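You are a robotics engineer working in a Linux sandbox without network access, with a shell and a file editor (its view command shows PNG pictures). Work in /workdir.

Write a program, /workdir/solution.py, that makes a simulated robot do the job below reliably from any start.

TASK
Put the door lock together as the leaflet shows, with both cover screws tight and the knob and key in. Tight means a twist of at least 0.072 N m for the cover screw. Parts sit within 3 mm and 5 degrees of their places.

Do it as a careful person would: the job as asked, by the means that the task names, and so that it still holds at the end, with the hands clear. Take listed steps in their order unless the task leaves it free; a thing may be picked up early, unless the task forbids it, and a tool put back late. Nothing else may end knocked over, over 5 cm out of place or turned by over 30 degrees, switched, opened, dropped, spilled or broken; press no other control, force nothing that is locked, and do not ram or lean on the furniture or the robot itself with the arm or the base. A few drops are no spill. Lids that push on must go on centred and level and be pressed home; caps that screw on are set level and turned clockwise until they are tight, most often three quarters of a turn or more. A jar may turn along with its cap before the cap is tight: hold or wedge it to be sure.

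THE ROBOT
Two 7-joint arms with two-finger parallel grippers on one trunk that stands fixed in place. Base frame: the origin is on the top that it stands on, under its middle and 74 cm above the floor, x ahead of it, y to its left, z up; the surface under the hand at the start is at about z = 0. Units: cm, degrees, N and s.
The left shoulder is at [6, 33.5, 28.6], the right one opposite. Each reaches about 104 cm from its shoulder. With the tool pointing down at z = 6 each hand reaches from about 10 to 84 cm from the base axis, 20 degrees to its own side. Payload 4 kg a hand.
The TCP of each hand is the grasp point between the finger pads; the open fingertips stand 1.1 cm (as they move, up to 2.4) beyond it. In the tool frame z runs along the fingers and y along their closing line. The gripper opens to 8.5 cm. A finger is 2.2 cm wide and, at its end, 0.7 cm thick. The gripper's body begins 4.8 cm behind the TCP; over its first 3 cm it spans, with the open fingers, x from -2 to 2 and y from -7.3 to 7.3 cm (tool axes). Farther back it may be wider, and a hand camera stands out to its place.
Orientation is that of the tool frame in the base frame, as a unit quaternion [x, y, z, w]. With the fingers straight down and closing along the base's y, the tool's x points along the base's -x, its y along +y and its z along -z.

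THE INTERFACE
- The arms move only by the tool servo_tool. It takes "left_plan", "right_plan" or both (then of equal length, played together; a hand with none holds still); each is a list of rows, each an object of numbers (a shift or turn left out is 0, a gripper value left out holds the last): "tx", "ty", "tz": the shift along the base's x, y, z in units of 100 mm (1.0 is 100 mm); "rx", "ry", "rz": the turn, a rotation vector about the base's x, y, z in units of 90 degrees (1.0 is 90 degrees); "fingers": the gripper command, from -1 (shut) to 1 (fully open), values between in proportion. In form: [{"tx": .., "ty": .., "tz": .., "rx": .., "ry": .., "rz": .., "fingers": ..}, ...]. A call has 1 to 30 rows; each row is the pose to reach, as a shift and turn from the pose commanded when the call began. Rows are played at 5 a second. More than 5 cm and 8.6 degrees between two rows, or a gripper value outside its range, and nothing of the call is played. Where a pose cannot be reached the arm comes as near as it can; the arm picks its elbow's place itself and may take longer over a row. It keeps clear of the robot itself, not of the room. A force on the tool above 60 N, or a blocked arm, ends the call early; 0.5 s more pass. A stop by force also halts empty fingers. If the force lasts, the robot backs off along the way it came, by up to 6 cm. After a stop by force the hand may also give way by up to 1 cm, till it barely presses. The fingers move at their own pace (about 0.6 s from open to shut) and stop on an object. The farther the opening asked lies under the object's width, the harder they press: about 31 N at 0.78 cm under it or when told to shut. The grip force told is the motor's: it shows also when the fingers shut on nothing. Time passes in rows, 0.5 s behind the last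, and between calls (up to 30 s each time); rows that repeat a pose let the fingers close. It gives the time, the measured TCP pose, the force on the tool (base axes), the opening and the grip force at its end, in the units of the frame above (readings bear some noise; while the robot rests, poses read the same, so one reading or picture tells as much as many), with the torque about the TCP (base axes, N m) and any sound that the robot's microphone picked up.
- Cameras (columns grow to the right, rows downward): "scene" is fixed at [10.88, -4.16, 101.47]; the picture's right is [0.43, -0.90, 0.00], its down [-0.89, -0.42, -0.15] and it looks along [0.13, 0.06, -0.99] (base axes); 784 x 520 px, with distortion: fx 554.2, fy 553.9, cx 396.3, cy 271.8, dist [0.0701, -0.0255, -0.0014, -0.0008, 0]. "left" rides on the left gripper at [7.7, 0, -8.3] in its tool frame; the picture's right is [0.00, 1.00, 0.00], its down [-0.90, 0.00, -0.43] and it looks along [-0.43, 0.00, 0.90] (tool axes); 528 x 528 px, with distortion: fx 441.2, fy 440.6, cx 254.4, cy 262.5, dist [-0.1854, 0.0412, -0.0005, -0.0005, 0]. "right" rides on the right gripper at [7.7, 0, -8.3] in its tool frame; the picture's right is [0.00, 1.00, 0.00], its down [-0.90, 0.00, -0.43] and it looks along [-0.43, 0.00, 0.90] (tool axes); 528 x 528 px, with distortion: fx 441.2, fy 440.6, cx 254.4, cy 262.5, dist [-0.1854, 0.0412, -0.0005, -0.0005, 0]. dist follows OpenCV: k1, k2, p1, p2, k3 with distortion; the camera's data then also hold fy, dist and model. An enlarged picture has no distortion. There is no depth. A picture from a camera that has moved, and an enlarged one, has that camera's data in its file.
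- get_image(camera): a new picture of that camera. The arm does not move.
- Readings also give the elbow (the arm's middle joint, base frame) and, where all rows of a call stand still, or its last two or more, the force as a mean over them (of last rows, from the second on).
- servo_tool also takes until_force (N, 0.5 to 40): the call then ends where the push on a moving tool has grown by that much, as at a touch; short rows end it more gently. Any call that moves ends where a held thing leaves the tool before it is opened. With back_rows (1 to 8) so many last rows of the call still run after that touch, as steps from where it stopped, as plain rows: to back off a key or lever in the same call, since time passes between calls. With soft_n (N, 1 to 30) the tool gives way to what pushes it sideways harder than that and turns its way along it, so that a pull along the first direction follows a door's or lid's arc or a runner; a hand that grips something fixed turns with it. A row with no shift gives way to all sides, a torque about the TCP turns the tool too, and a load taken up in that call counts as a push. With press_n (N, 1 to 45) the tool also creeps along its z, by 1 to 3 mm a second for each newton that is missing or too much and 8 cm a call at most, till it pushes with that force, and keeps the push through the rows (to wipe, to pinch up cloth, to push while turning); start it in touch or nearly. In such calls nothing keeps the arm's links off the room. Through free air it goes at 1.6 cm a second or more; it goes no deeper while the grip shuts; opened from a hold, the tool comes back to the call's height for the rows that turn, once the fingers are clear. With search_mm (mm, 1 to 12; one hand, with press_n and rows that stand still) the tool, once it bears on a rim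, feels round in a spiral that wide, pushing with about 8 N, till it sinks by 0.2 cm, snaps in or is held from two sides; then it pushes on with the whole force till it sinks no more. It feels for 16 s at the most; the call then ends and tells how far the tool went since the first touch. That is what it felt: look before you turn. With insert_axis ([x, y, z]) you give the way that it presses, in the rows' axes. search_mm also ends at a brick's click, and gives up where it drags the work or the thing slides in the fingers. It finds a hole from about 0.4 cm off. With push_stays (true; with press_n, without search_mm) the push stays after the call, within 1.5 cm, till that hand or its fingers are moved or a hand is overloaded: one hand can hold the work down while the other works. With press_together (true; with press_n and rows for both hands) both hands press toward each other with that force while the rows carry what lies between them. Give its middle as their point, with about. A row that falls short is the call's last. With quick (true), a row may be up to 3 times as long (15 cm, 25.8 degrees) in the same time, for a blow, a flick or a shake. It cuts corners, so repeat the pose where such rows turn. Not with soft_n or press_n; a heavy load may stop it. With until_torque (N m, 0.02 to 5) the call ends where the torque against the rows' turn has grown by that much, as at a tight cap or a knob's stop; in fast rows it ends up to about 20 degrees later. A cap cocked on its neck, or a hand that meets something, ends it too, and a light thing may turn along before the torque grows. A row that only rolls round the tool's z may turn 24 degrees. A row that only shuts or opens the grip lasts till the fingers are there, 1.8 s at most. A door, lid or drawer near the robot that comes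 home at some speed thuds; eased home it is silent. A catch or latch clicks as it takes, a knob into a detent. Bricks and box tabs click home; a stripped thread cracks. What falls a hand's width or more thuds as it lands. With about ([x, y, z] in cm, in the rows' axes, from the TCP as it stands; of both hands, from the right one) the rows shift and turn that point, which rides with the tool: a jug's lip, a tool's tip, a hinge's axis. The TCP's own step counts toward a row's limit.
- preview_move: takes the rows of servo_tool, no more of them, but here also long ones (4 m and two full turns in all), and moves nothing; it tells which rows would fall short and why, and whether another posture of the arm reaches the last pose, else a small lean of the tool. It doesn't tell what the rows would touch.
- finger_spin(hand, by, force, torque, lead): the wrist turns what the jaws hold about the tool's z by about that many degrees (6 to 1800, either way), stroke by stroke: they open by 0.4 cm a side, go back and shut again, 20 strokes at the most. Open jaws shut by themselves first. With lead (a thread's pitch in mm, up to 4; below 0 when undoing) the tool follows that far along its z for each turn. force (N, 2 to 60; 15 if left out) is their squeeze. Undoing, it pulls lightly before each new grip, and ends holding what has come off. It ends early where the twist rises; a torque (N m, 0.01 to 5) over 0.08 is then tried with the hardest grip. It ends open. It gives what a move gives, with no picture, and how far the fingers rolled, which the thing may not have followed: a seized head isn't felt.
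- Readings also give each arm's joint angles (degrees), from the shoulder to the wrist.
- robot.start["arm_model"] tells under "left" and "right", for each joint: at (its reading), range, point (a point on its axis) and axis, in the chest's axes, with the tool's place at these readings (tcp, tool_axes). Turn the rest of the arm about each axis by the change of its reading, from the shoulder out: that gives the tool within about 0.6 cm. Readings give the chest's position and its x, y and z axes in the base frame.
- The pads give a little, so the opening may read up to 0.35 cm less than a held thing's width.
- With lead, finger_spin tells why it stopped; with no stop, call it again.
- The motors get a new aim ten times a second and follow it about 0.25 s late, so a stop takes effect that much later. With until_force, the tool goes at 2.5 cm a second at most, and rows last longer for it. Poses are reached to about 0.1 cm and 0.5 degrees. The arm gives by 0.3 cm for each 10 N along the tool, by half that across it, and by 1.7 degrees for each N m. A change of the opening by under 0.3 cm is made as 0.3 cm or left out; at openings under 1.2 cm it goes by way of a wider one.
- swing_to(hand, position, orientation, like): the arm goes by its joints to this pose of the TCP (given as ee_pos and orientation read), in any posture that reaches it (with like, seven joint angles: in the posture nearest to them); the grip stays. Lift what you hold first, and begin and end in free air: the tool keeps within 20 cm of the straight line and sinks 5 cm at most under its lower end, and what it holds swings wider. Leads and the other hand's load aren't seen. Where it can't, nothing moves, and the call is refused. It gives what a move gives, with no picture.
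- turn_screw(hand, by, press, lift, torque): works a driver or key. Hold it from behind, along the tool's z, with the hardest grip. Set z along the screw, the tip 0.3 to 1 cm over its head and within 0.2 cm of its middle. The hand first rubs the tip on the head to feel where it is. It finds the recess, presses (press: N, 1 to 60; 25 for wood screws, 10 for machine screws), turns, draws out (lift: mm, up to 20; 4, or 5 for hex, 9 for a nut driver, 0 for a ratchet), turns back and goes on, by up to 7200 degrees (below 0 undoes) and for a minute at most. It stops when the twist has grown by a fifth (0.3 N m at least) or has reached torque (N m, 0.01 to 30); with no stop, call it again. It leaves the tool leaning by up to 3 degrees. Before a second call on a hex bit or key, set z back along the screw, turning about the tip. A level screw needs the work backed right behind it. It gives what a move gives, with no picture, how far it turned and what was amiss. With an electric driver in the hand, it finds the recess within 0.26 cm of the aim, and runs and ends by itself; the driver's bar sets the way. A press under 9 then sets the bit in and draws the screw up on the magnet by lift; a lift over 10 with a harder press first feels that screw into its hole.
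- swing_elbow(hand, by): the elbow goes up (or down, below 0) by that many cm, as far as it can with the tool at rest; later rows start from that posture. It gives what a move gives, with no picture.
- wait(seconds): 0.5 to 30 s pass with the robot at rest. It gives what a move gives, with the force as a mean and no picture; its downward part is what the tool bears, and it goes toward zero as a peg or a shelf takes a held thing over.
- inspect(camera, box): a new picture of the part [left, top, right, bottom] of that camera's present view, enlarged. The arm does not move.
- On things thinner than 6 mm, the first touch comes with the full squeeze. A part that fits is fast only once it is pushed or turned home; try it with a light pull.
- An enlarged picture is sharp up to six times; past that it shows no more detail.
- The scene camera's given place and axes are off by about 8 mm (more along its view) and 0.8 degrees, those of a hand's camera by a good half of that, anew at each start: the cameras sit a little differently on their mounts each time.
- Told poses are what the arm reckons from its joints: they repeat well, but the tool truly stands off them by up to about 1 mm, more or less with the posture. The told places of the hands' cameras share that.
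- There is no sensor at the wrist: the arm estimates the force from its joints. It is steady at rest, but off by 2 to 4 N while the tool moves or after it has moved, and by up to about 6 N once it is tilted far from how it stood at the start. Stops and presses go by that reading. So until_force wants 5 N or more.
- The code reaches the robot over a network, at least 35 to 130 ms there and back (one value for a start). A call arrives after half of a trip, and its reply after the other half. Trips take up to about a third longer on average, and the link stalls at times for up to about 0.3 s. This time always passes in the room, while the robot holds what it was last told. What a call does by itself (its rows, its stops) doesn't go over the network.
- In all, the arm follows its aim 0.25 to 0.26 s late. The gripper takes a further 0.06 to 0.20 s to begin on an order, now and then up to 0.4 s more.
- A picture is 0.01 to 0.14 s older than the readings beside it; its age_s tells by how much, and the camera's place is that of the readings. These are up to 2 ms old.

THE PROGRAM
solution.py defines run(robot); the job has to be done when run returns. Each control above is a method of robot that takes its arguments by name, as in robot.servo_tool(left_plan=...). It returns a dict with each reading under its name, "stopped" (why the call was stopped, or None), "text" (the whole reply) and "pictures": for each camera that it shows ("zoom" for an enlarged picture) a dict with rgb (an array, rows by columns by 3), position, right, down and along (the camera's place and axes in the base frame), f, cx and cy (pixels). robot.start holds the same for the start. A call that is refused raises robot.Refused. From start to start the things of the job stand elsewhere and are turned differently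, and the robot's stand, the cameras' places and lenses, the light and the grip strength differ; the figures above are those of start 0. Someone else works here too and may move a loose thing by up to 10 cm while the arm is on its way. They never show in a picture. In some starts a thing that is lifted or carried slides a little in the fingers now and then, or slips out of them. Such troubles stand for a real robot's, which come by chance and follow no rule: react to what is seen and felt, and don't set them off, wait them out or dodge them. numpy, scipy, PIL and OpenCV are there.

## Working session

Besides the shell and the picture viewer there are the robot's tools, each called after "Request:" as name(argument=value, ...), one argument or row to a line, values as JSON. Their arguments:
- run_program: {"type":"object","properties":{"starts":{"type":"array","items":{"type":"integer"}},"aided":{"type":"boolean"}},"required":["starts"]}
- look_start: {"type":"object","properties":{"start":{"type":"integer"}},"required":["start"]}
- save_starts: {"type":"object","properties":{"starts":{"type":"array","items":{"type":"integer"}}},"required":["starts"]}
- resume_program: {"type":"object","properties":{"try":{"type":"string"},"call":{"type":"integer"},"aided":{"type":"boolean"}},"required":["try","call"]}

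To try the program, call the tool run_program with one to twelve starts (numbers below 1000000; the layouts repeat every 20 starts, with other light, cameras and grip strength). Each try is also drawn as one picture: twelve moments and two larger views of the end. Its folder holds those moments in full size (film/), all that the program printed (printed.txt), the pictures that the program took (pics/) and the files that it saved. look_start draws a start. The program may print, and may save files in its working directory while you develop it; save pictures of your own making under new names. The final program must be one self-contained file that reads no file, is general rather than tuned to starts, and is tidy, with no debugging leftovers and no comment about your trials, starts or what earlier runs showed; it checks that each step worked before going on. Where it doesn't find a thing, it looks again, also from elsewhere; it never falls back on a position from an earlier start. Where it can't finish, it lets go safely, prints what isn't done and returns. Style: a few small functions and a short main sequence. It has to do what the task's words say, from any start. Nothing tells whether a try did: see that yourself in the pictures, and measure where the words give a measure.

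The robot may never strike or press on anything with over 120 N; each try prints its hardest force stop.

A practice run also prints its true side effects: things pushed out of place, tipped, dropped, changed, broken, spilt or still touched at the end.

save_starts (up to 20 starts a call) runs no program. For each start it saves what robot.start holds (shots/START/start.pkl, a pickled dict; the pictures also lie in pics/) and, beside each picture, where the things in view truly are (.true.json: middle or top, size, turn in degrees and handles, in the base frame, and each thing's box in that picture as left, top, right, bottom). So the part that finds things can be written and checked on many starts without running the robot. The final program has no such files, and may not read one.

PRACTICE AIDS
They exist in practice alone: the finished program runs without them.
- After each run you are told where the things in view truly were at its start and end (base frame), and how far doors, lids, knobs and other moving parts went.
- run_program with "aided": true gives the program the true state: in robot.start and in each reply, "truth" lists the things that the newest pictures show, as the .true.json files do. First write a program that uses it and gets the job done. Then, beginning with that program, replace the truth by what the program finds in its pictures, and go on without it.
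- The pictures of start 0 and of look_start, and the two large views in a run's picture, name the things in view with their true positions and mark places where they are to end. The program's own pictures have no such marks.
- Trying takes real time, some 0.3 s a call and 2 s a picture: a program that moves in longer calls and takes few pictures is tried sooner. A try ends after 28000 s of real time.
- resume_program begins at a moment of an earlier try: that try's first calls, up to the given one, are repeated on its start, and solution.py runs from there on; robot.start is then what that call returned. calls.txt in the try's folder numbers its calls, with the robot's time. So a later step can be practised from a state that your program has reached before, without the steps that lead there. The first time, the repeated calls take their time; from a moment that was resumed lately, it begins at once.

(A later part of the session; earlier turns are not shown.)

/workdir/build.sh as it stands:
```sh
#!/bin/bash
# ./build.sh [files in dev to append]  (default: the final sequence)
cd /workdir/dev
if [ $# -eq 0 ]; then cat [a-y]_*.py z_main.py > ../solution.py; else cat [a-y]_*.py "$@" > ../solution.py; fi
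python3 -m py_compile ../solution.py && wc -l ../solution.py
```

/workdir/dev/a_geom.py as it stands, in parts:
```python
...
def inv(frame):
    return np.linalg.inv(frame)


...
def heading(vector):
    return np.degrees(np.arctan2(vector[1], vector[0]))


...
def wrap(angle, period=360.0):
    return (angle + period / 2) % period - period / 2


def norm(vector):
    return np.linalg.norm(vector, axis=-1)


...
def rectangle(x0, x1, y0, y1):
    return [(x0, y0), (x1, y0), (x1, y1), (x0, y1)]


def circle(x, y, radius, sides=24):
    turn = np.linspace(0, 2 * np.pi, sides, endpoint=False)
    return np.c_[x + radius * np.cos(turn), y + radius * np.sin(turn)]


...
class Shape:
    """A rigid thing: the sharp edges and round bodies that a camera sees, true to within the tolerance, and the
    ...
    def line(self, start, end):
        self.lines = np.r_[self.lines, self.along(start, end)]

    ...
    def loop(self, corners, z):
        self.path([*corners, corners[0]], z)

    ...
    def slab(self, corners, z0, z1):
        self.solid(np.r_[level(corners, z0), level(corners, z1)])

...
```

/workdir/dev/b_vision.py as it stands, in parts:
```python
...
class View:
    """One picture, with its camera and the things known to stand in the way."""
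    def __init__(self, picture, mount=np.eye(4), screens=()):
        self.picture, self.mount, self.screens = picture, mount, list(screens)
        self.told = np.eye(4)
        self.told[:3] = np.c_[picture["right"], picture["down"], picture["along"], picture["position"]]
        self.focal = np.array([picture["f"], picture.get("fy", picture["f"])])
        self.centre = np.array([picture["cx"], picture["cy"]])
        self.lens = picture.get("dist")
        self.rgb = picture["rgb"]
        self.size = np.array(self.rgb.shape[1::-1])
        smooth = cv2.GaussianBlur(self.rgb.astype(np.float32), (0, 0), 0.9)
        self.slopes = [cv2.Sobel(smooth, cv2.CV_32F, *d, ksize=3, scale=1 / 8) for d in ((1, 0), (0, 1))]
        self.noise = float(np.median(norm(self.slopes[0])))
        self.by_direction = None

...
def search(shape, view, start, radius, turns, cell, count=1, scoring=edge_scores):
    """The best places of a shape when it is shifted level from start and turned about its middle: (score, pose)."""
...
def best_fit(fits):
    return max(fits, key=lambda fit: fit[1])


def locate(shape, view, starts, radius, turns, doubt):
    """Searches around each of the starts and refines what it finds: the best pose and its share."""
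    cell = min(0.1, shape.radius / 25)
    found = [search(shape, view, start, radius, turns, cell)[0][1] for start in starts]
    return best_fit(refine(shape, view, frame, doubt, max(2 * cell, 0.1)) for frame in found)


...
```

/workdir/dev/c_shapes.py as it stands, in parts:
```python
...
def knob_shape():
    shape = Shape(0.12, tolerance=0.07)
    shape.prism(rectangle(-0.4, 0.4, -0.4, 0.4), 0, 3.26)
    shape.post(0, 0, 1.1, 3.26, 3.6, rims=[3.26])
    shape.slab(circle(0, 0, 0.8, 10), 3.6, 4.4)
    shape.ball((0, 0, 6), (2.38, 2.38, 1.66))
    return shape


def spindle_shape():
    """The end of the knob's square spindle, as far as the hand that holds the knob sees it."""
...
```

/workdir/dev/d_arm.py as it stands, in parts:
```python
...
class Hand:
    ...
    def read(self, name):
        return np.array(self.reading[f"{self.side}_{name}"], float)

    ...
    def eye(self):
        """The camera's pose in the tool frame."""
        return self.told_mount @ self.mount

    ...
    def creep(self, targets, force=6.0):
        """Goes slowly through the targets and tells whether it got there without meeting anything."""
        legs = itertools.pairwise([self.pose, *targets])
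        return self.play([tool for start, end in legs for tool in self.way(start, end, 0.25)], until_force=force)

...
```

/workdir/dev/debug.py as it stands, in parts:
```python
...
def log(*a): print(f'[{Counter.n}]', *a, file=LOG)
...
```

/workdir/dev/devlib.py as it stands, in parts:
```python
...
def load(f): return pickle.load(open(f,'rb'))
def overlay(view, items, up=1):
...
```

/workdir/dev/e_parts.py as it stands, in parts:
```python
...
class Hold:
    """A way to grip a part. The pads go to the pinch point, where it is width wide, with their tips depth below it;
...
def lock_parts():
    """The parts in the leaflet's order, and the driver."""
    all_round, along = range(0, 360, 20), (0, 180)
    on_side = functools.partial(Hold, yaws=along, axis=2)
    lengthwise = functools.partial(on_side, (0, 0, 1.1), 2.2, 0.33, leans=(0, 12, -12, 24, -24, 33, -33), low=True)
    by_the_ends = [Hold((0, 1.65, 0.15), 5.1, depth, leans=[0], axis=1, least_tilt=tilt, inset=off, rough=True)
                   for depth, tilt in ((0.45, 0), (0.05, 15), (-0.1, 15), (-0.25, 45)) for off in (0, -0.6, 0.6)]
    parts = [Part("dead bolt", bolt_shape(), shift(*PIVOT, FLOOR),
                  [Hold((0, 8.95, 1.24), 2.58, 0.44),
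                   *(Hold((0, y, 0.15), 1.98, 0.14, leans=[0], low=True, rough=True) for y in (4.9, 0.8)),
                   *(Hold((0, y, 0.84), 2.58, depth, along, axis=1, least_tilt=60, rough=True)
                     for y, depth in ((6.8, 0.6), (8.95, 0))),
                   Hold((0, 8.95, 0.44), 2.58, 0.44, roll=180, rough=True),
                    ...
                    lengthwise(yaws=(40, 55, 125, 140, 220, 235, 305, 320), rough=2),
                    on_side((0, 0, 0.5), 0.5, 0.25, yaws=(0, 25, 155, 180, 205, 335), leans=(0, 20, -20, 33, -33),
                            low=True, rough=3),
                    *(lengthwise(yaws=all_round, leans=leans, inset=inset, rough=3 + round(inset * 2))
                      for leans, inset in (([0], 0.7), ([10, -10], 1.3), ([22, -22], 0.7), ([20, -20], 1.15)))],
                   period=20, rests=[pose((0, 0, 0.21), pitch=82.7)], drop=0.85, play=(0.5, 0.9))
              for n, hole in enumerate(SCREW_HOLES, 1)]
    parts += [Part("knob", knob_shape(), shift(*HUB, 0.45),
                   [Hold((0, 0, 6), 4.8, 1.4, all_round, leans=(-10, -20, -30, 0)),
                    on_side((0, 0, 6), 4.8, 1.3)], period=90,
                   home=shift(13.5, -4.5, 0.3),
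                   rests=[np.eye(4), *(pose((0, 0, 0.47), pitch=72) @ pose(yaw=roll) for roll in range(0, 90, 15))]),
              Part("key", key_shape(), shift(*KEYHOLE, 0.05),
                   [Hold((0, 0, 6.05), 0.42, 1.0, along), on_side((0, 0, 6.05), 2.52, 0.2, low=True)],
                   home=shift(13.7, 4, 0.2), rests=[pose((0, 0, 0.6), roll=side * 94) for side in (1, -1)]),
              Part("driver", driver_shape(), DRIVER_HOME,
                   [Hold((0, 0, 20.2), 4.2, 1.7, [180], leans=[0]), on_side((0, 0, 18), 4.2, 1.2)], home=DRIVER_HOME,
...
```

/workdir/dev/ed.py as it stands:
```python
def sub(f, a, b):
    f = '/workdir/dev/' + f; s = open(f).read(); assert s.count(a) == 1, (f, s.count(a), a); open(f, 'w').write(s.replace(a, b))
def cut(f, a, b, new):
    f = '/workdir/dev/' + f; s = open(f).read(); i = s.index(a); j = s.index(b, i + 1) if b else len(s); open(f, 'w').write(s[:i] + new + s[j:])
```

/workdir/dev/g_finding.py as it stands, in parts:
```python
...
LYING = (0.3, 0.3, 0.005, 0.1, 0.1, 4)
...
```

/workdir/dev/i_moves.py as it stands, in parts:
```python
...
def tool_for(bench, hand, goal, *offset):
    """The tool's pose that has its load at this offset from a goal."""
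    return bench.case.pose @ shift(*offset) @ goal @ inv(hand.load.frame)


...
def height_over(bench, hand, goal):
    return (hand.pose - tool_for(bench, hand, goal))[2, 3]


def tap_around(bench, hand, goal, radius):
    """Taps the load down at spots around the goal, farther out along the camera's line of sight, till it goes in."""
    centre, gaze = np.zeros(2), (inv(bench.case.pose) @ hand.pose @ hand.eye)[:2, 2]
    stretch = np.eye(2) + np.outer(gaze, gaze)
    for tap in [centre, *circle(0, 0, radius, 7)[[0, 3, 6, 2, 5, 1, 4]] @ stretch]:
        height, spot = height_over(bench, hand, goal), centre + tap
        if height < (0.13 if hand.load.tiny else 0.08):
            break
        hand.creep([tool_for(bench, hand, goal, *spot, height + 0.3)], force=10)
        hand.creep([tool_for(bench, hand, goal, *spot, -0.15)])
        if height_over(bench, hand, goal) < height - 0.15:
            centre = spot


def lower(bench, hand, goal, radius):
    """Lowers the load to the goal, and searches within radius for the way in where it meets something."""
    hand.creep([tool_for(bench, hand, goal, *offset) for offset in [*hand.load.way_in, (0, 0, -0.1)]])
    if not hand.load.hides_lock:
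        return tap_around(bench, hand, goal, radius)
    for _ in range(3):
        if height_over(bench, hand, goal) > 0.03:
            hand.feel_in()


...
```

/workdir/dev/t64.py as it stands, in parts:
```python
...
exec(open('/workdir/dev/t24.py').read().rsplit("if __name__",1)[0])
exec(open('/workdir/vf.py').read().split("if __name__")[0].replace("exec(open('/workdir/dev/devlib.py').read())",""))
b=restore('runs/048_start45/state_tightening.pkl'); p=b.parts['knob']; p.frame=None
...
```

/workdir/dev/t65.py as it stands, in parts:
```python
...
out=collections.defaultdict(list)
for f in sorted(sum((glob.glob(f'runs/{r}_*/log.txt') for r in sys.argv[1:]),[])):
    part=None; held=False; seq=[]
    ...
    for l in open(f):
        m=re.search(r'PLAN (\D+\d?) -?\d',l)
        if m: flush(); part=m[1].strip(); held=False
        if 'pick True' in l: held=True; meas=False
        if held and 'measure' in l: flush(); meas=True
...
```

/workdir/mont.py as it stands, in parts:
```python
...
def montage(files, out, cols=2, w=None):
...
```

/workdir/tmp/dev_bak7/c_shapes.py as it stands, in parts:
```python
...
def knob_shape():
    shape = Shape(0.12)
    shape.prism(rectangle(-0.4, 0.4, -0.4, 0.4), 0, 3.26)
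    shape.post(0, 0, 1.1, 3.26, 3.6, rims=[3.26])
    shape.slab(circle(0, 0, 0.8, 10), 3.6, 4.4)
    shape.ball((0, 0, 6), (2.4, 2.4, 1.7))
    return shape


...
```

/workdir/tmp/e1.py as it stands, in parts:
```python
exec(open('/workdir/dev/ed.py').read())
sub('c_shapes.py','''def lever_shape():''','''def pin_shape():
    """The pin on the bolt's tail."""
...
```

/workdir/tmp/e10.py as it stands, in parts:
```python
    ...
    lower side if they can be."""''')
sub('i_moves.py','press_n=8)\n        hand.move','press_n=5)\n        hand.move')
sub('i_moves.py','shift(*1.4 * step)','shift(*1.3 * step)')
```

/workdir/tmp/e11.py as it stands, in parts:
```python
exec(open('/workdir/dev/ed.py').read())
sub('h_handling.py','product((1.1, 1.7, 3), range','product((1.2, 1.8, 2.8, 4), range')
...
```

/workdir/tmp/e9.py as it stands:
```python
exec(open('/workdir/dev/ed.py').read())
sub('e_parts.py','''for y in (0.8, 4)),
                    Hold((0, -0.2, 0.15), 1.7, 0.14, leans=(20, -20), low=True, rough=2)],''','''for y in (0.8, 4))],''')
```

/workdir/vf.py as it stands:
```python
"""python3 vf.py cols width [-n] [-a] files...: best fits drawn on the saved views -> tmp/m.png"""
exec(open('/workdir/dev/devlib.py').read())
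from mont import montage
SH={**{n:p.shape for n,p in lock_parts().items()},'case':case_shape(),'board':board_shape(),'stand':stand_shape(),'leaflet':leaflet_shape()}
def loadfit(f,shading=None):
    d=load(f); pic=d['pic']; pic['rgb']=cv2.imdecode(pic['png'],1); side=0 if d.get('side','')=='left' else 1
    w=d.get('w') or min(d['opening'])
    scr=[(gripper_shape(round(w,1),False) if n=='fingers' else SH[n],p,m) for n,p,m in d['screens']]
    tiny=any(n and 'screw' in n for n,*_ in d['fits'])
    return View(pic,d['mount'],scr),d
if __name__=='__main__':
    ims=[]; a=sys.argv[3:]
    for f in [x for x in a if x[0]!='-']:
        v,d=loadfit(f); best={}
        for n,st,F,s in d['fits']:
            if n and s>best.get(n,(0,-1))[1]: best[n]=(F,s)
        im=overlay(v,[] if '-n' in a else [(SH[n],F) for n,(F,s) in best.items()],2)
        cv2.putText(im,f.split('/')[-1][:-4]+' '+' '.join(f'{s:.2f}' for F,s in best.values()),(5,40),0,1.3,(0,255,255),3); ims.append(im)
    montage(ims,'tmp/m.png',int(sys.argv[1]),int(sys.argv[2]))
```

```bash
cd /workdir && python3 - <<'E'
exec(open('/workdir/dev/ed.py').read())
sub('c_shapes.py','(2.38, 2.38, 1.66))','(2.4, 2.4, 1.7))')
cut('i_moves.py','def tap_around','def lower','''def tap_around(bench, hand, goal, radius):
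    """Taps the load down at spots around the goal, farther out along the camera's line of sight, till it goes in.
    The last tap is where it went deepest."""
    best, lowest = np.zeros(2), height_over(bench, hand, goal)
    gaze = (inv(bench.case.pose) @ hand.pose @ hand.eye)[:2, 2]
    ring = circle(0, 0, radius, 7)[[0, 3, 6, 2, 5, 1, 4]] @ (np.eye(2) + np.outer(gaze, gaze))
    for tap in [(0, 0), *ring, (0, 0)]:
        height, spot = height_over(bench, hand, goal), best + tap
        if height < 0.14:
            break
        hand.creep([tool_for(bench, hand, goal, *spot, height + 0.3)], force=10)
        hand.creep([tool_for(bench, hand, goal, *spot, -0.15)])
        if height_over(bench, hand, goal) < lowest - 0.15:
            best, lowest = spot, height_over(bench, hand, goal)


''')
E
cat dev/ed.py; sed -n '/^def tap_around/,/^def entry_height/p' dev/i_moves.py | tail -16; ls runs/050_start66/pics | grep png | sed -n '/^4[89]/p' | tr '\n' ' '; cat runs/050_start66/pics/497_zoom.json | head -c 600
```

```text
def sub(f, a, b):
    f = '/workdir/dev/' + f; s = open(f).read(); assert s.count(a) == 1, (f, s.count(a), a); open(f, 'w').write(s.replace(a, b))
def cut(f, a, b, new):
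    f = '/workdir/dev/' + f; s = open(f).read(); i = s.index(a); j = s.index(b, i + 1) if b else len(s); open(f, 'w').write(s[:i] + new + s[j:])
        hand.creep([tool_for(bench, hand, goal, *spot, -0.15)])
        if height_over(bench, hand, goal) < lowest - 0.15:
            best, lowest = spot, height_over(bench, hand, goal)


def lower(bench, hand, goal, radius):
    """Lowers the load to the goal, and searches within radius for the way in where it meets something."""
    hand.creep([tool_for(bench, hand, goal, *offset) for offset in [*hand.load.way_in, (0, 0, -0.1)]])
    if not hand.load.hides_lock:
        return tap_around(bench, hand, goal, radius)
    for _ in range(3):
        if height_over(bench, hand, goal) > 0.03:
            hand.feel_in()


def entry_height(bench, part, goal, x=0.0, y=0.0, lowest=0.0):
483_zoom.png 490_zoom.png 492_zoom.png 498_zoom.png 499_zoom.png cat: runs/050_start66/pics/497_zoom.json: No such file or directory
```

```bash
cd /workdir && cat > dev/t66.py <<'E'
import sys,os,glob,re,json; A=sys.argv[1:]; sys.argv=['x']
exec(open('/workdir/vf.py').read().split("if __name__")[0])
def cases(pats):
    for r in sorted(sum((glob.glob(f'runs/{p}') for p in pats),[])):
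        L=open(r+'/log.txt').read().split('\n'); part=None; first=False
        zooms=[(f,json.load(open(f))) for f in sorted(glob.glob(r+'/pics/*_zoom.json'),key=lambda f:int(f.split('/')[-1].split('_')[0]))]
        for l in L:
            m=re.search(r'PLAN (\D+\d?) -?\d',l)
            if m: part=m[1].strip()
            if 'pick True' in l: first=part=='knob'
            if first and 'measure' in l:
                first=False; n=int(l[1:l.index(']')]); fs=[f for f in glob.glob(f'{r}/fits/{n:03d}_me*.pkl')]
                v,d=loadfit(fs[0]); F=max(d['fits'],key=lambda f:f[3])[2]
                same=[f for f,j in zooms if norm(np.array(j['position'])-v.told[:3,3])<0.05]
                if len(same)<2: continue
                j=json.load(open(same[-1])); j['rgb']=cv2.imread(same[-1][:-4]+'png')[...,::-1].copy()
                yield r,n,View(j,v.mount),F,d
if __name__=='__main__':
    sp=spindle_shape(); ims=[]
    for r,n,v,F,d in cases(A):
        fits=[locate(sp,v,[F],0.6,range(t,t+15,3),LYING) for t in range(0,90,15)]
        ys=[(round(float(wrap(heading((inv(F)@f)[:,0]),90)),1),round(s,2)) for f,s in fits]
        print(r[5:],n,*ys); f,s=best_fit(fits)
        im=overlay(v,[(sp,f)],1); cv2.putText(im,r[5:]+' %.2f'%s,(5,40),0,1.3,(0,255,255),3); ims.append(im)
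    montage(ims,'tmp/m.png',4,440)
E
./build.sh >/dev/null; python3 dev/t66.py '050_*' | sed 's/np.float64//g'; sed -n '/^def spindle_shape/,/^def /p' dev/c_shapes.py
```

```text
050_start66 451 (9.8, (0.9)) (14.9, (0.78)) (24.5, (0.46)) (-36.2, (0.18)) (-17.7, (0.24)) (1.1, (0.81))
050_start69 439 (-0.9, (0.86)) (6.3, (0.61)) (43.9, (0.41)) (43.9, (0.39)) (-7.0, (0.71)) (-0.9, (0.86))
050_start70 538 (0.4, (0.96)) (28.8, (0.37)) (35.2, (0.5)) (44.0, (0.23)) (-17.7, (0.4)) (0.3, (0.96))
050_start71 495 (-10.6, (0.96)) (30.0, (0.42)) (37.1, (0.43)) (-31.7, (0.3)) (-10.8, (0.94)) (-10.7, (0.94))
050_start72 359 (0.2, (0.82)) (4.9, (0.79)) (-41.6, (0.42)) (-41.5, (0.45)) (-34.3, (0.43)) (0.3, (0.83))
050_start72 496 (7.3, (1.0)) (14.0, (0.96)) (24.6, (0.53)) (-39.5, (0.16)) (-17.8, (0.25)) (7.1, (1.0))
050_start73 488 (0.0, (0.83)) (3.9, (0.74)) (37.0, (0.45)) (44.1, (0.47)) (-8.5, (0.64)) (-0.0, (0.83))
050_start74 493 (0.5, (0.94)) (21.5, (0.75)) (30.8, (0.46)) (44.3, (0.19)) (-17.0, (0.35)) (0.4, (0.93))
050_start75 397 (9.9, (0.99)) (9.9, (0.99)) (28.7, (0.3)) (-31.2, (0.34)) (-15.9, (0.57)) (-15.8, (0.6))
def spindle_shape():
    """The end of the knob's square spindle, as far as the hand that holds the knob sees it."""
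    shape, corners = Shape(0.04), rectangle(-0.4, 0.4, -0.4, 0.4)
    shape.loop(corners, 0)
    for x, y in corners:
        shape.line((x, y, 0), (x, y, 1))
    shape.slab(corners, 0, 1.5)
    return shape


def key_shape():
```

View /workdir/tmp/m.png

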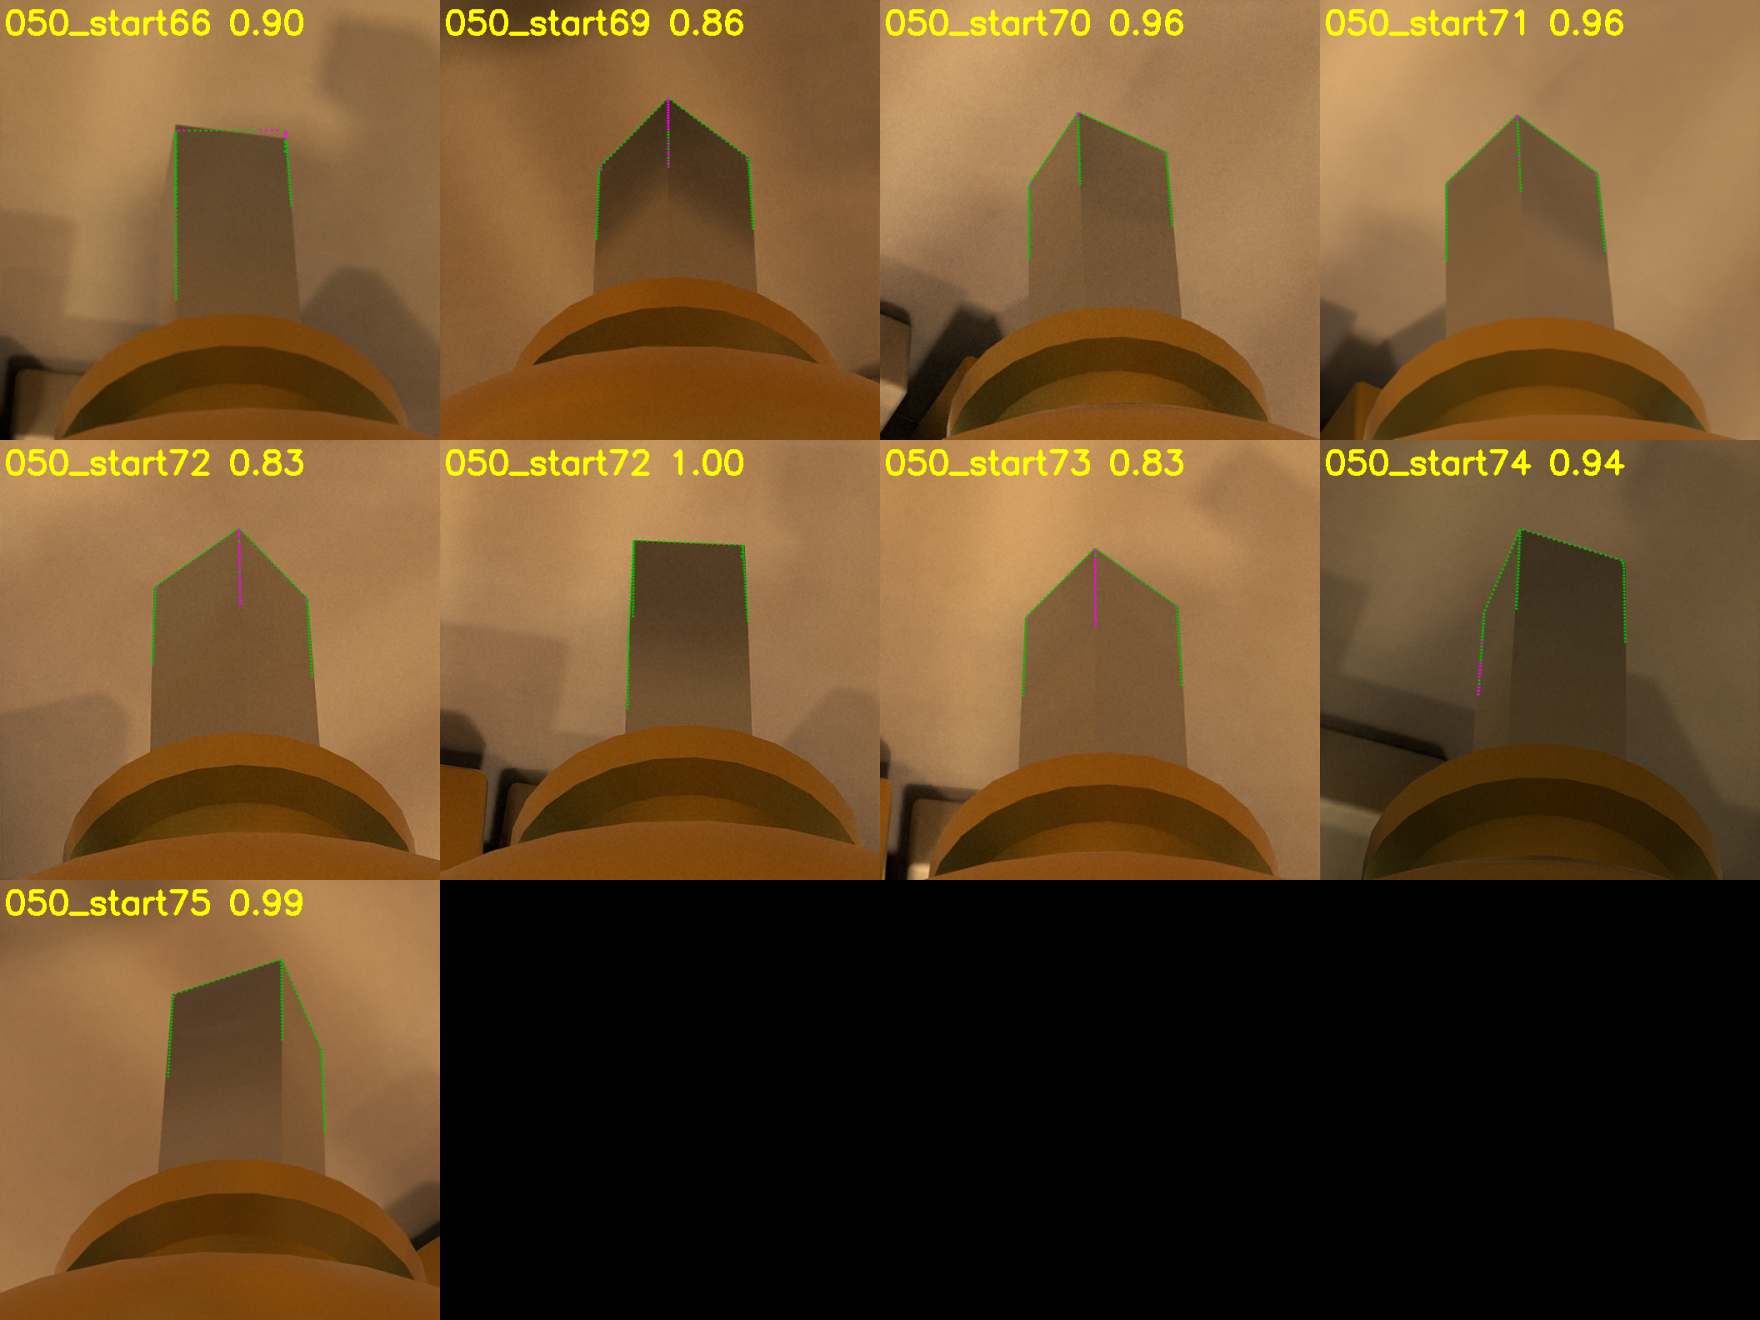

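```bash
cd /workdir && cat > dev/t67.py <<'E'
import sys; B=sys.argv[1:]
exec(open('/workdir/dev/t66.py').read().rsplit("if __name__",1)[0])
def sp_(tol,L):
    shape, corners = Shape(0.04,tol), rectangle(-0.4, 0.4, -0.4, 0.4)
    shape.loop(corners, 0)
    for x, y in corners: shape.line((x, y, 0), (x, y, L))
    shape.slab(corners, 0, 1.5); return shape
for r,n,v,F,d in cases(B):
    out=[]
    for tol,L in ((0.04,1),(0.015,1),(0.015,0.6),(0.01,0.6)):
        sp=sp_(tol,L)
        fits=sorted([locate(sp,v,[F],0.6,range(t,t+15,3),LYING) for t in range(0,90,15)],key=lambda f:-f[1])
        ys=[(float(wrap(heading((inv(F)@f)[:,0]),90)),s) for f,s in fits]
        o=next((y for y in ys if abs(wrap(y[0]-ys[0][0],90))>3),(0,0))
        out.append('%5.1f %.2f (%5.1f %.2f)'%(*ys[0],*o))
    print(r[5:].replace('start',''),'|'.join(out))
E
python3 dev/t67.py '050_*' '048_*'
```

```text
048_40   5.1 0.96 (-37.4 0.46)|  5.2 0.94 (-37.4 0.46)|  5.2 0.94 (-44.6 0.45)|  5.1 0.70 (-44.6 0.45)
048_41  19.5 0.97 (-34.1 0.43)| 19.4 0.94 (-34.1 0.42)| 19.3 0.96 (-34.1 0.41)| 19.3 0.77 (-34.1 0.38)
048_42 -27.0 0.98 ( 34.6 0.63)|-27.3 0.86 ( 34.5 0.44)|-27.0 0.91 ( 34.4 0.47)|-27.5 0.81 ( 34.4 0.47)
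048_43  -2.8 1.00 (-21.7 0.75)| -2.9 0.82 (-26.2 0.64)| -3.0 0.84 (-26.3 0.63)| -3.0 0.84 (-26.2 0.61)
048_44  -2.6 1.00 ( 11.9 0.80)| -2.6 0.90 ( 11.8 0.68)| -2.5 0.94 ( 11.9 0.66)| -2.5 0.83 ( 11.8 0.64)
048_45   3.7 1.00 (-12.3 0.78)|  3.6 0.86 (-12.2 0.57)|  3.6 0.96 ( -6.6 0.64)|  3.6 0.82 ( -6.6 0.57)
048_45  -8.6 0.97 (-42.8 0.50)| -9.0 0.94 (-42.8 0.49)| -8.9 0.93 (-42.8 0.45)| -8.9 0.83 (-42.8 0.45)
048_47   3.0 0.89 (-11.3 0.45)|  3.2 0.89 (-45.0 0.41)|  3.2 0.87 ( 45.0 0.45)|  3.2 0.75 ( 45.0 0.45)
048_48   0.4 1.00 ( -5.3 0.98)|  0.3 0.81 ( -5.3 0.67)|  0.3 0.82 ( -5.2 0.56)|  0.3 0.82 ( -5.1 0.51)
050_66   9.8 0.90 (  1.1 0.81)|  9.8 0.73 (  1.4 0.72)|  1.2 0.76 (  9.8 0.68)|  1.4 0.68 (  9.8 0.63)
050_69  -0.9 0.86 ( -7.0 0.71)| -0.8 0.86 ( -9.1 0.45)| -0.8 0.86 ( 43.9 0.45)| -0.8 0.86 ( 43.9 0.47)
050_70   0.4 0.96 ( 35.2 0.50)|  0.4 0.96 ( 35.2 0.49)|  0.4 0.96 ( 35.2 0.45)|  0.4 0.96 ( 35.3 0.45)
050_71 -10.6 0.96 ( 37.1 0.43)|-10.7 0.96 ( 37.1 0.44)|-10.7 0.94 ( 37.1 0.45)|-10.7 0.94 ( 37.1 0.45)
050_72   0.3 0.83 (  4.9 0.79)|  0.0 0.82 (  7.7 0.45)|  0.2 0.85 (-34.3 0.47)|  0.2 0.78 (-34.3 0.47)
050_72   7.3 1.00 ( 14.0 0.96)|  7.3 0.92 ( 14.0 0.72)|  7.5 0.97 ( 13.7 0.67)|  7.1 0.90 ( 13.7 0.57)
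050_73  -0.0 0.83 (  3.9 0.74)|  0.1 0.83 ( 44.1 0.47)|  0.1 0.85 ( 37.0 0.46)|  0.1 0.84 ( 37.0 0.46)
050_74   0.5 0.94 ( 21.5 0.75)|  0.5 0.93 ( 21.7 0.62)|  0.5 0.98 ( 22.0 0.51)|  0.2 0.91 ( 22.0 0.46)
050_75   9.9 0.99 (-15.8 0.60)|  9.8 0.96 (-15.9 0.45)|  9.8 0.99 (-16.3 0.58)|  9.7 0.90 (-16.3 0.46)
```

```bash
cd /workdir && python3 - <<'E'
exec(open('/workdir/dev/ed.py').read())
sub('c_shapes.py','shape, corners = Shape(0.04), rectangle(-0.4, 0.4, -0.4, 0.4)','shape, corners = Shape(0.04, tolerance=0.015), rectangle(-0.4, 0.4, -0.4, 0.4)')
sub('c_shapes.py','shape.line((x, y, 0), (x, y, 1))','shape.line((x, y, 0), (x, y, 0.6))')
sub('e_parts.py','''    all_round, along = range(0, 360, 20), (0, 180)
''','''    all_round, along = range(0, 360, 20), (0, 180)
    corner_on = [turn + off for turn in range(45, 360, 90) for off in (0, -20, 20)]
''')
sub('e_parts.py','Hold((0, 0, 6), 4.8, 1.4, all_round,','Hold((0, 0, 6), 4.8, 1.4, corner_on,')
E
for s in 69 75 66; do sed -n '/===== follower/,/===== latch/p' runs/050_start$s/log.txt | grep -v "STOP\| reg \|creep -0.3" | cut -c1-140 | tail -n +2; done; sed -n '/^def latch_shape/,/^def /p' dev/c_shapes.py; sed -n '/^def case_shape/,/^def /p' dev/c_shapes.py
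```

```text
[210] PLAN latch 12.91 27.57 -0.04 | -0.0 -0.0 -93.1 -> [ 2.4 -2. ] left hold 0 [177.1   0.    1.6   1.6]
[215] examine latch l 0.77 (8: 0.77) 0.77 12.91 27.46 0.01 | -0.9 2.4 -92.4 0.77
[217] examine latch l 0.78 (8: 0.78) 0.78 12.93 27.46 0.09 | 0.1 3.3 -92.2 0.78
[219] creep 2.27 True left [ 0.04 -0.01  0.01] F [-0.4  0.4 -0.2]
[220] shut 0.68 26.8
[220] pick True w [0.68, 2.66]
[224] measure 0.61 (5: 0.83) 0.62 hand 0.13 0.01 0.14 | 0.8 -1.7 0.4  off 0.24 -0.84 3.48 | 0.7 -1.7 0.3 w 0.68
[227] measure 0.80 (5: 0.82) 0.77 hand -0.03 -0.00 -0.03 | 0.0 0.2 -0.1  off 0.20 -0.81 1.78 | 0.1 -0.0 0.4 w 0.68
[229] creep 1.87 False left [ 0.02 -0.07  1.34] F [-0.9 -0.8 -3.2]
[231] creep 1.68 False left [-0.01  0.    1.15] F [-0.8 -0.4 -4.4]
[233] creep 1.45 False left [-0.05 -0.05  1.17] F [-0.8 -1.6 -3.1]
[235] creep 1.44 False left [0.11 0.01 1.3 ] F [ 1.4 -1.1 -2. ]
[237] creep 1.67 False left [-0.07  0.05  1.26] F [-0.1 -0.8 -3.1]
[239] creep 1.59 False left [ 0.06 -0.05  1.31] F [ 0.9 -1.2 -3.4]
[241] creep 1.64 False left [0.   0.04 1.31] F [ 0.8 -0.2 -1.9]
[243] creep 1.60 False left [-0.05 -0.01  1.3 ] F [-1.5 -0.1 -2.2]
[245] creep 1.59 False left [0.13 0.03 1.3 ] F [ 1.5 -0.2 -4.7]
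[247] measure 0.31 (59: 0.79) 0.21 hand 0.15 -0.08 -0.34 | 3.6 -14.9 -0.9  off 0.13 -0.10 0.80 | 3.7 -14.9 -0.6 w 0.68
[252] measure 0.75 (5: 0.78) 0.66 hand 0.00 0.02 -0.05 | 0.3 -0.8 -0.2  off 0.16 -0.77 3.27 | 0.2 -0.8 -0.3 w 0.65
[255] measure 0.70 (59: 0.74) 0.32 hand -0.00 -0.01 0.00 | 0.0 -0.2 0.1  off 0.15 -0.85 1.79 | 0.1 -0.2 0.3 w 0.65
[257] creep 1.88 True left [ 0.01 -0.05  0.16] F [ 2.  -1.8 -0.1]
[259] measure 0.68 (5: 0.84) 0.60 hand 0.02 -0.03 0.06 | -0.2 -3.5 -0.1  off 0.03 -0.09 0.14 | -0.6 -3.3 -0.2 w 0.65
[263] examine latch l 0.73 (8: 0.73) 0.73 2.35 -2.03 0.44 | -0.0 0.0 -0.5 0.72
[263] ===== latch t 402.0
[211] PLAN latch 4.23 25.94 0.02 | -0.1 -0.2 177.9 -> [ 2.4 -2. ] left hold 0 [267.5   0.    1.6   1.4]
[219] examine latch l 0.84 (4: 0.84) 0.84 4.28 25.92 0.05 | -0.1 -0.2 177.8 0.78
[221] examine latch l 0.69 (19: 0.77) 0.77 4.29 25.94 0.07 | -0.1 -0.1 177.7 0.76
[223] creep 2.22 True left [ 0.05 -0.01 -0.04] F [-1.2  2.   0.8]
[224] shut 0.66 25.0
[224] pick True w [0.66, 2.27]
[229] measure 0.70 (5: 0.80) 0.76 hand 0.04 -0.04 0.01 | -0.1 -0.5 0.0  off 0.29 -0.81 3.26 | -0.3 -0.6 0.4 w 0.66
[232] measure 0.70 (5: 0.78) 0.76 hand 0.02 0.05 -0.02 | 0.6 -0.4 -0.1  off 0.15 -0.69 1.74 | 0.8 -0.4 -0.3 w 0.66
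[234] creep 1.96 False left [ 0.04 -0.02  1.16] F [-1.3  0.1  1. ]
[236] creep 1.50 False left [-0.02 -0.07  1.23] F [-2.7  0.   0.9]
[238] creep 1.54 False left [-0.05 -0.03  0.2 ] F [-3.6  0.6  1.4]
[240] measure 0.71 (5: 0.79) 0.76 hand 0.04 -0.07 0.03 | -0.6 -0.4 0.2  off 0.09 -0.12 0.05 | -0.2 -0.4 0.2 w 0.66
[244] examine latch l 0.86 (4: 0.86) 0.86 2.50 -2.08 0.42 | 0.1 -0.1 0.1 0.86
[244] ===== latch t 360.6
[193] PLAN latch 14.54 16.62 -0.04 | -0.1 0.0 17.0 -> [ 2.4 -2. ] left hold 0 [107.1   0.    2.3   1. ]
[198] examine latch l 0.74 (4: 0.75) 0.65 14.55 16.49 -0.01 | -0.1 0.0 17.3 0.75
[200] examine latch l 0.80 (4: 0.80) 0.80 14.54 16.49 0.03 | -0.1 0.0 17.2 0.80
[202] creep 2.19 True left [-0.02 -0.06  0.03] F [-0.6  0.6  1.2]
[203] shut 0.0 26.7
[205] pick False w [2.28, 2.69]
[205] PLAN latch 14.54 16.49 0.03 | -0.1 0.0 17.2 -> [ 2.4 -2. ] right hold 0 [287.3   0.    2.3   1.5]
[213] examine latch r 0.78 (4: 0.78) 0.78 14.42 16.53 -0.00 | -0.1 0.0 17.5 0.73
[215] examine latch r 0.75 (4: 0.76) 0.76 14.47 16.49 0.01 | -0.1 0.0 17.5 0.74
[217] creep 2.19 True left [ 0.02 -0.02 -0.03] F [0.3 0.3 2.2]
[218] shut 0.69 32.6
[218] pick True w [2.28, 0.69]
[222] measure 0.65 (5: 0.84) 0.84 hand 0.05 -0.02 -0.01 | -0.6 2.7 0.4  off 0.19 -0.85 3.22 | -0.7 2.5 0.6 w 0.69
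[225] measure 0.80 (5: 0.80) 0.72 hand 0.06 0.02 0.05 | -0.4 -0.3 0.0  off 0.16 -0.74 1.87 | -0.4 -0.4 0.2 w 0.69
[227] creep 1.95 False left [0.04 0.08 0.39] F [ 1.1 -0.6  1.7]
[229] creep 0.67 True left [-0.    0.02  0.23] F [-0.7 -0.7  2.5]
[231] measure 0.56 (5: 0.80) 0.77 hand -0.04 -0.05 0.33 | -4.3 -0.3 -0.3  off -0.05 0.01 0.40 | -3.6 -0.7 -0.7 w 0.69
[236] measure 0.70 (5: 0.82) 0.68 hand -0.01 0.01 -0.08 | 0.7 0.3 0.1  off 0.20 -0.83 3.21 | 0.5 0.7 -0.1 w 0.69
[239] measure 0.74 (5: 0.79) 0.78 hand 0.02 0.01 0.05 | -0.2 0.1 -0.2  off 0.11 -0.80 1.81 | -0.1 -0.1 -0.2 w 0.69
[241] creep 1.90 False left [0.   0.   0.57] F [ 0.6  0.  -0.8]
[243] creep 0.90 False left [0.06 0.03 0.63] F [ 0.5  0.5 -0.4]
[245] creep 0.89 False left [0.03 0.02 0.6 ] F [-1.5  1.  -1.7]
[247] creep 0.88 False left [ 0.14 -0.04  0.59] F [ 4.1 -1.3 -1.4]
[249] creep 0.87 False left [-0.13  0.07  0.28] F [ 1.7  0.7 -1.2]
[251] creep 0.65 False left [ 0.05 -0.04  0.48] F [ 0.2 -0.8  1.7]
[253] creep 0.77 False left [-0.03  0.17  0.52] F [ 0.   1.7 -1.5]
[255] creep 0.81 False left [-0.05 -0.17  0.33] F [-2.3  0.2  0.7]
[257] creep 0.61 False left [ 0.04 -0.    0.22] F [ 0.1 -0.7 -1.2]
[259] measure 0.66 (5: 0.82) 0.82 hand -0.00 -0.05 0.32 | -3.8 -0.1 0.1  off 0.10 -0.03 0.37 | -3.3 -0.3 0.9 w 0.69
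[263] examine latch r 0.79 (4: 0.79) 0.79 2.42 -1.98 0.40 | -0.1 0.0 0.5 0.77
[263] ===== latch t 371.3
def latch_shape():
    shape = Shape(0.15)
    shape.prism(rectangle(-1.86, 1.86, -2.37, 2.37), 0, 0.98, solid=False)
    shape.prism(rectangle(-1.34, 1.34, -1.82, 1.82), 0, 0.98, solid=False)
    for sides in [(-1.86, -1.34, -2.37, 2.37), (1.34, 1.86, -2.37, 2.37),
                  (-1.86, 1.86, -2.37, -1.82), (-1.86, 1.86, 1.82, 2.37)]:
        shape.slab(rectangle(*sides), 0, 0.98)
    shape.tube((0, 2.37, 0.62), (0, 5.6, 0.62), 0.34)
    shape.slab(rectangle(-0.23, 0.23, 2.37, 5.7), 0.39, 0.85)
    shape.slab(rectangle(-0.5, 0.5, 5.8, 8.2), 0.1, 1.15)
    shape.prism([(-0.85, 8.2), (0.85, 8.2), (0.85, 9.56), (-0.56, 11), (-0.85, 11)], 0, 1.7)
    return shape


def cover_shape():
def case_shape():
    shape = Shape(0.25)
    wall = [(-5.5, -7.5), (5.5, -7.5), (5.5, 7.5), (3.38, 7.5), (3.38, 7.21), (5.21, 7.21), (5.21, -7.21),
            (-5.21, -7.21), (-5.21, 7.21), (-3.78, 7.21), (-3.78, 7.5), (-5.5, 7.5)]
    shape.loop(wall, RIM)
    shape.path(wall[3:11], FLOOR)
    for x, y in wall:
        shape.line((x, y, FLOOR), (x, y, RIM))
    shape.prism(rectangle(-1.03, 1.43, 7.21, 7.5), FLOOR, RIM)
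    for sides in [(-5.5, -5.21, -7.5, 7.5), (5.21, 5.5, -7.5, 7.5), (-5.5, 5.5, -7.5, -7.21),
                  (-5.5, -3.78, 7.21, 7.5), (3.38, 5.5, 7.21, 7.5)]:
        shape.slab(rectangle(*sides), 0, RIM)
    shape.slab(rectangle(-5.5, 5.5, -7.5, 7.5), 0, FLOOR)
    shape.ring(*HUB, 0.76, FLOOR)
    shape.ring(*KEYHOLE, 0.38, FLOOR)
    for hole in SCREW_HOLES:
        shape.post(*hole, 0.59, FLOOR, RIM, rims=[RIM])
        shape.ring(*hole, 0.265, RIM)
    for pin in (PIVOT, CORNER_PIN):
        shape.post(*pin, 0.25, FLOOR, PIN_TOP - 0.1)
        shape.ring(*pin, 0.155, PIN_TOP)
    for x in (1.42, 2.87):
        shape.prism(rectangle(x, x + 0.51, 2.95, 3.7), FLOOR, 1.65)
    return shape


def bolt_shape():
```

```bash
cd /workdir && cat sm.py | head -20; sed -n '/===== cover/,/===== screw2/p' runs/050_start70/log.txt | grep -v "STOP\| reg \|creep -0.3" | cut -c1-135 | tail -n +2 | awk '!/NO$/ || (++c%4==1)'
```

```text
"""python3 sm.py runs/NNN_*: one line a run: per step the calls, picks (failed), creeps stopped, low shares, drops"""
import sys,re
for r in sys.argv[1:]:
    out=[]; n0=0; c=dict(p=0,f=0,s=0,l=0,D=0,N=0,F=0,T=0)
    for l in open(r+'/log.txt'):
        m=re.match(r'\[(\d+)\] +(.*)',l)
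        if not m: continue
        n,t=int(m[1]),m[2]
        if t.startswith('pick True'): c['p']+=1
        if t.startswith('pick False'): c['f']+=1
        if t.startswith('creep') and 'False' in t: c['s']+=1
        if t.startswith('measure') and '(' in t and float(re.search(r': ([\d.]+)\)',t)[1])<.6: c['l']+=1
        if t.startswith('DROPPED'): c['D']+=1
        if t.startswith('examine') and t.endswith('NO'): c['N']+=1
        if t.startswith('STOP') and 'was asked' not in t and 'twist' not in t and 'left the tool' not in t: c['F']+=1
        if t.startswith('travel') and float(t.split('err ')[1].split()[0])>.5: c['T']+=1
        if t.startswith(('=====','unfinished')):
            w=t.split(); f=''.join(f'{k}{v}' for k,v in c.items() if v and (k,v)!=('p',1))
            out.append(('' if t[0]=='=' else 'FAIL ')+w[1][:3]+(w[1][-1] if w[1][-1].isdigit() else '')+(':'+f if f else '')); c=dict.fromkeys(c,0)
    print(r.split('/')[-1],n,' '.join(out))
[298] PLAN screw 1 5.50 5.59 0.15 | -63.4 64.2 72.1 -> NONE
[304] examine screw 1 r 0.24 (8: 0.52) 0.40 4.22 -14.42 1.42 | -59.7 66.4 67.9 NO
[318] examine screw 1 l 0.27 (8: 0.30) 0.27 -1.46 1.85 2.73 | 0.3 82.8 -0.3 NO
[336] examine screw 1 l 0.19 (8: 0.46) 0.44 1.59 9.09 2.27 | 34.7 77.4 -39.5 NO
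[354] examine screw 1 r 0.31 (8: 0.31) 0.27 -1.45 1.77 2.73 | 0.0 82.8 -0.0 NO
[359] examine screw 1 r 0.52 (4: 0.52) 0.15 7.85 -25.74 0.15 | 117.3 3.2 -133.4 0.85
[359] PLAN screw 1 7.85 -25.74 0.15 | 117.3 3.2 -133.4 -> [ 0.3 23.7] left hold 1 [-21.8 -30.    2.8   4.1]
[366] examine screw 1 l 0.83 (4: 0.83) 0.16 7.69 -25.68 0.15 | 117.2 3.3 -133.4 0.94
[368] examine screw 1 l 0.88 (4: 0.88) 0.57 7.76 -25.68 0.15 | 117.0 3.7 -133.1 0.78
[370] creep 1.96 True left [-0.02 -0.04  0.22] F [-1.  -1.1  5.5]
[371] shut 0.95 40.3
[371] pick True w [0.95, 3.09]
[374] travel l [35.4 10.5  5.2] err 0.37 0.2 [62 50 25 95 -6 65 32] drift 25
[375] creep 1.46 True left [ 0.02 -0.04  0.24] F [-0.9  0.3  7.9]
[377] PLAN screw 1 0.28 23.69 0.17 | 32.4 78.1 -36.8 -> [0.  4.5] right hold 0 [-44.7  42.7   2.5   1.8]
[385] examine screw 1 r 0.75 (4: 0.75) 0.00 0.40 23.68 0.17 | 38.4 76.2 -43.6 1.11
[387] examine screw 1 r 0.65 (4: 0.65) 0.35 0.38 23.69 0.17 | 39.1 76.0 -44.5 0.98
[389] creep 1.97 False left [-0.02  0.05  0.33] F [ 0.3 -0.1  0.8]
[390] shut 0.88 40.4
[390] pick True w [2.55, 0.88]
[394] measure 0.51 (7: 0.76) 0.45 hand 0.02 0.16 0.06 | 1.8 -0.0 -0.8  off 0.15 0.11 3.07 | 1.7 -1.3 -60.8 w 0.88
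[397] measure 0.52 (7: 0.75) 0.47 hand -0.00 -0.03 -0.00 | -0.2 -0.1 0.1  off -0.05 -0.09 1.49 | -0.4 0.3 -59.9 w 0.88
[399] creep 0.85 True left [ 0.07 -0.07  0.09] F [-2.2  1.2  5.2]
[401] measure 0.52 (7: 0.75) 0.47 hand -0.02 0.04 -0.05 | -0.1 -0.1 0.0  off 0.09 -0.03 0.80 | 0.3 -0.0 -59.9 w 0.88
[405] examine screw 1 r 0.91 (4: 0.91) 0.19 0.06 4.49 1.24 | -0.9 -0.2 -59.9 0.91
[405] ===== screw1 t 695.1
[405] PLAN screw 2 5.50 -20.73 0.16 | 10.5 82.3 -12.0 -> [11.7 22.3] left hold 0 [-15.  -30.    1.8   4.4]
[413] examine screw 2 l 0.77 (4: 0.77) 0.35 5.35 -20.67 0.16 | 10.4 82.3 -11.9 1.08
[415] pick False w [1.84, 1.36]
[424] examine screw 2 r 0.63 (4: 0.63) 0.18 5.43 -20.67 0.16 | 10.5 82.3 -12.0 0.96
[424] PLAN screw 2 5.43 -20.67 0.16 | 10.5 82.3 -12.0 -> [11.7 22.3] left hold 4 [320.  -20.    2.1   5.1]
[431] examine screw 2 l 0.76 (4: 0.77) 0.29 5.39 -20.69 0.16 | 11.0 82.3 -12.5 1.07
[433] examine screw 2 l 0.69 (8: 0.72) 0.36 5.39 -20.73 0.16 | 10.4 82.3 -11.9 0.66
[435] creep 1.95 True left [-0.02  0.05  0.27] F [-1.5  1.   4.2]
[436] shut 0.41 36.8
[436] pick True w [0.41, 1.36]
[439] travel l [45.2 11.1  5.5] err 0.61 0.4 [ 58  53  38  89 -18  63  52] drift 38
[440] creep 1.26 False left [0.03 0.03 0.26] F [-0.4  1.6  2.5]
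[442] PLAN screw 2 11.77 22.28 0.18 | -93.4 38.7 106.3 -> [-3.  -5.8] right hold 0 [134.9  49.7   2.5   1.6]
[450] examine screw 2 r 0.38 (8: 0.77) 0.77 11.43 21.92 0.18 | -78.7 53.0 89.6 1.12
[450] pick False w [2.01, 2.48]
[450] PLAN screw 2 11.43 21.92 0.18 | -78.7 53.0 89.6 -> [-3.  -5.8] right hold 0 [111.8  42.7   2.5   2.9]
[453] examine screw 2 r 0.63 (4: 0.63) 0.00 11.45 21.92 0.18 | -79.1 52.7 90.0 1.00
[455] examine screw 2 r 0.68 (4: 0.68) 0.22 11.43 21.91 0.18 | -79.1 52.7 90.0 1.02
[457] creep 1.98 False left [-0.    0.02  0.24] F [-1.9  0.3  2.6]
[458] shut 0.88 40.8
[458] pick True w [2.01, 0.88]
[462] measure 0.46 (7: 0.77) 0.50 hand -0.08 -0.03 -0.17 | 0.7 -0.1 -0.3  off 0.10 0.08 2.90 | 0.1 1.0 179.4 w 0.88
[465] measure 0.45 (7: 0.80) 0.48 hand -0.00 0.04 0.02 | -0.5 0.0 0.2  off 0.03 -0.02 1.69 | -0.1 0.5 -179.8 w 0.88
[467] creep 0.95 False left [-0.06  0.05  0.38] F [-0.8 -0.1 -0.4]
[469] creep 0.77 False left [-0.07  0.06  0.46] F [-1.2 -0.8 -1.6]
[471] creep 0.74 False left [ 0.08 -0.08  0.7 ] F [-0.5 -0.1 -0.9]
[473] creep 1.03 False left [-0.02  0.03  0.7 ] F [-0.7 -0.1 -0.8]
[475] creep 1.02 True left [-0.03  0.06 -0.02] F [-1.2  0.  -1.2]
[477] measure 0.36 (7: 0.72) 0.39 hand -0.01 -0.01 -0.03 | 0.1 -0.0 -0.1  off 0.10 -0.01 0.67 | 0.2 0.7 179.7 w 0.88
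[481] examine screw 2 r 0.77 (4: 0.85) 0.25 -2.87 -5.79 1.32 | 0.2 0.3 179.7 0.85
[481] ===== screw2 t 863.7
```

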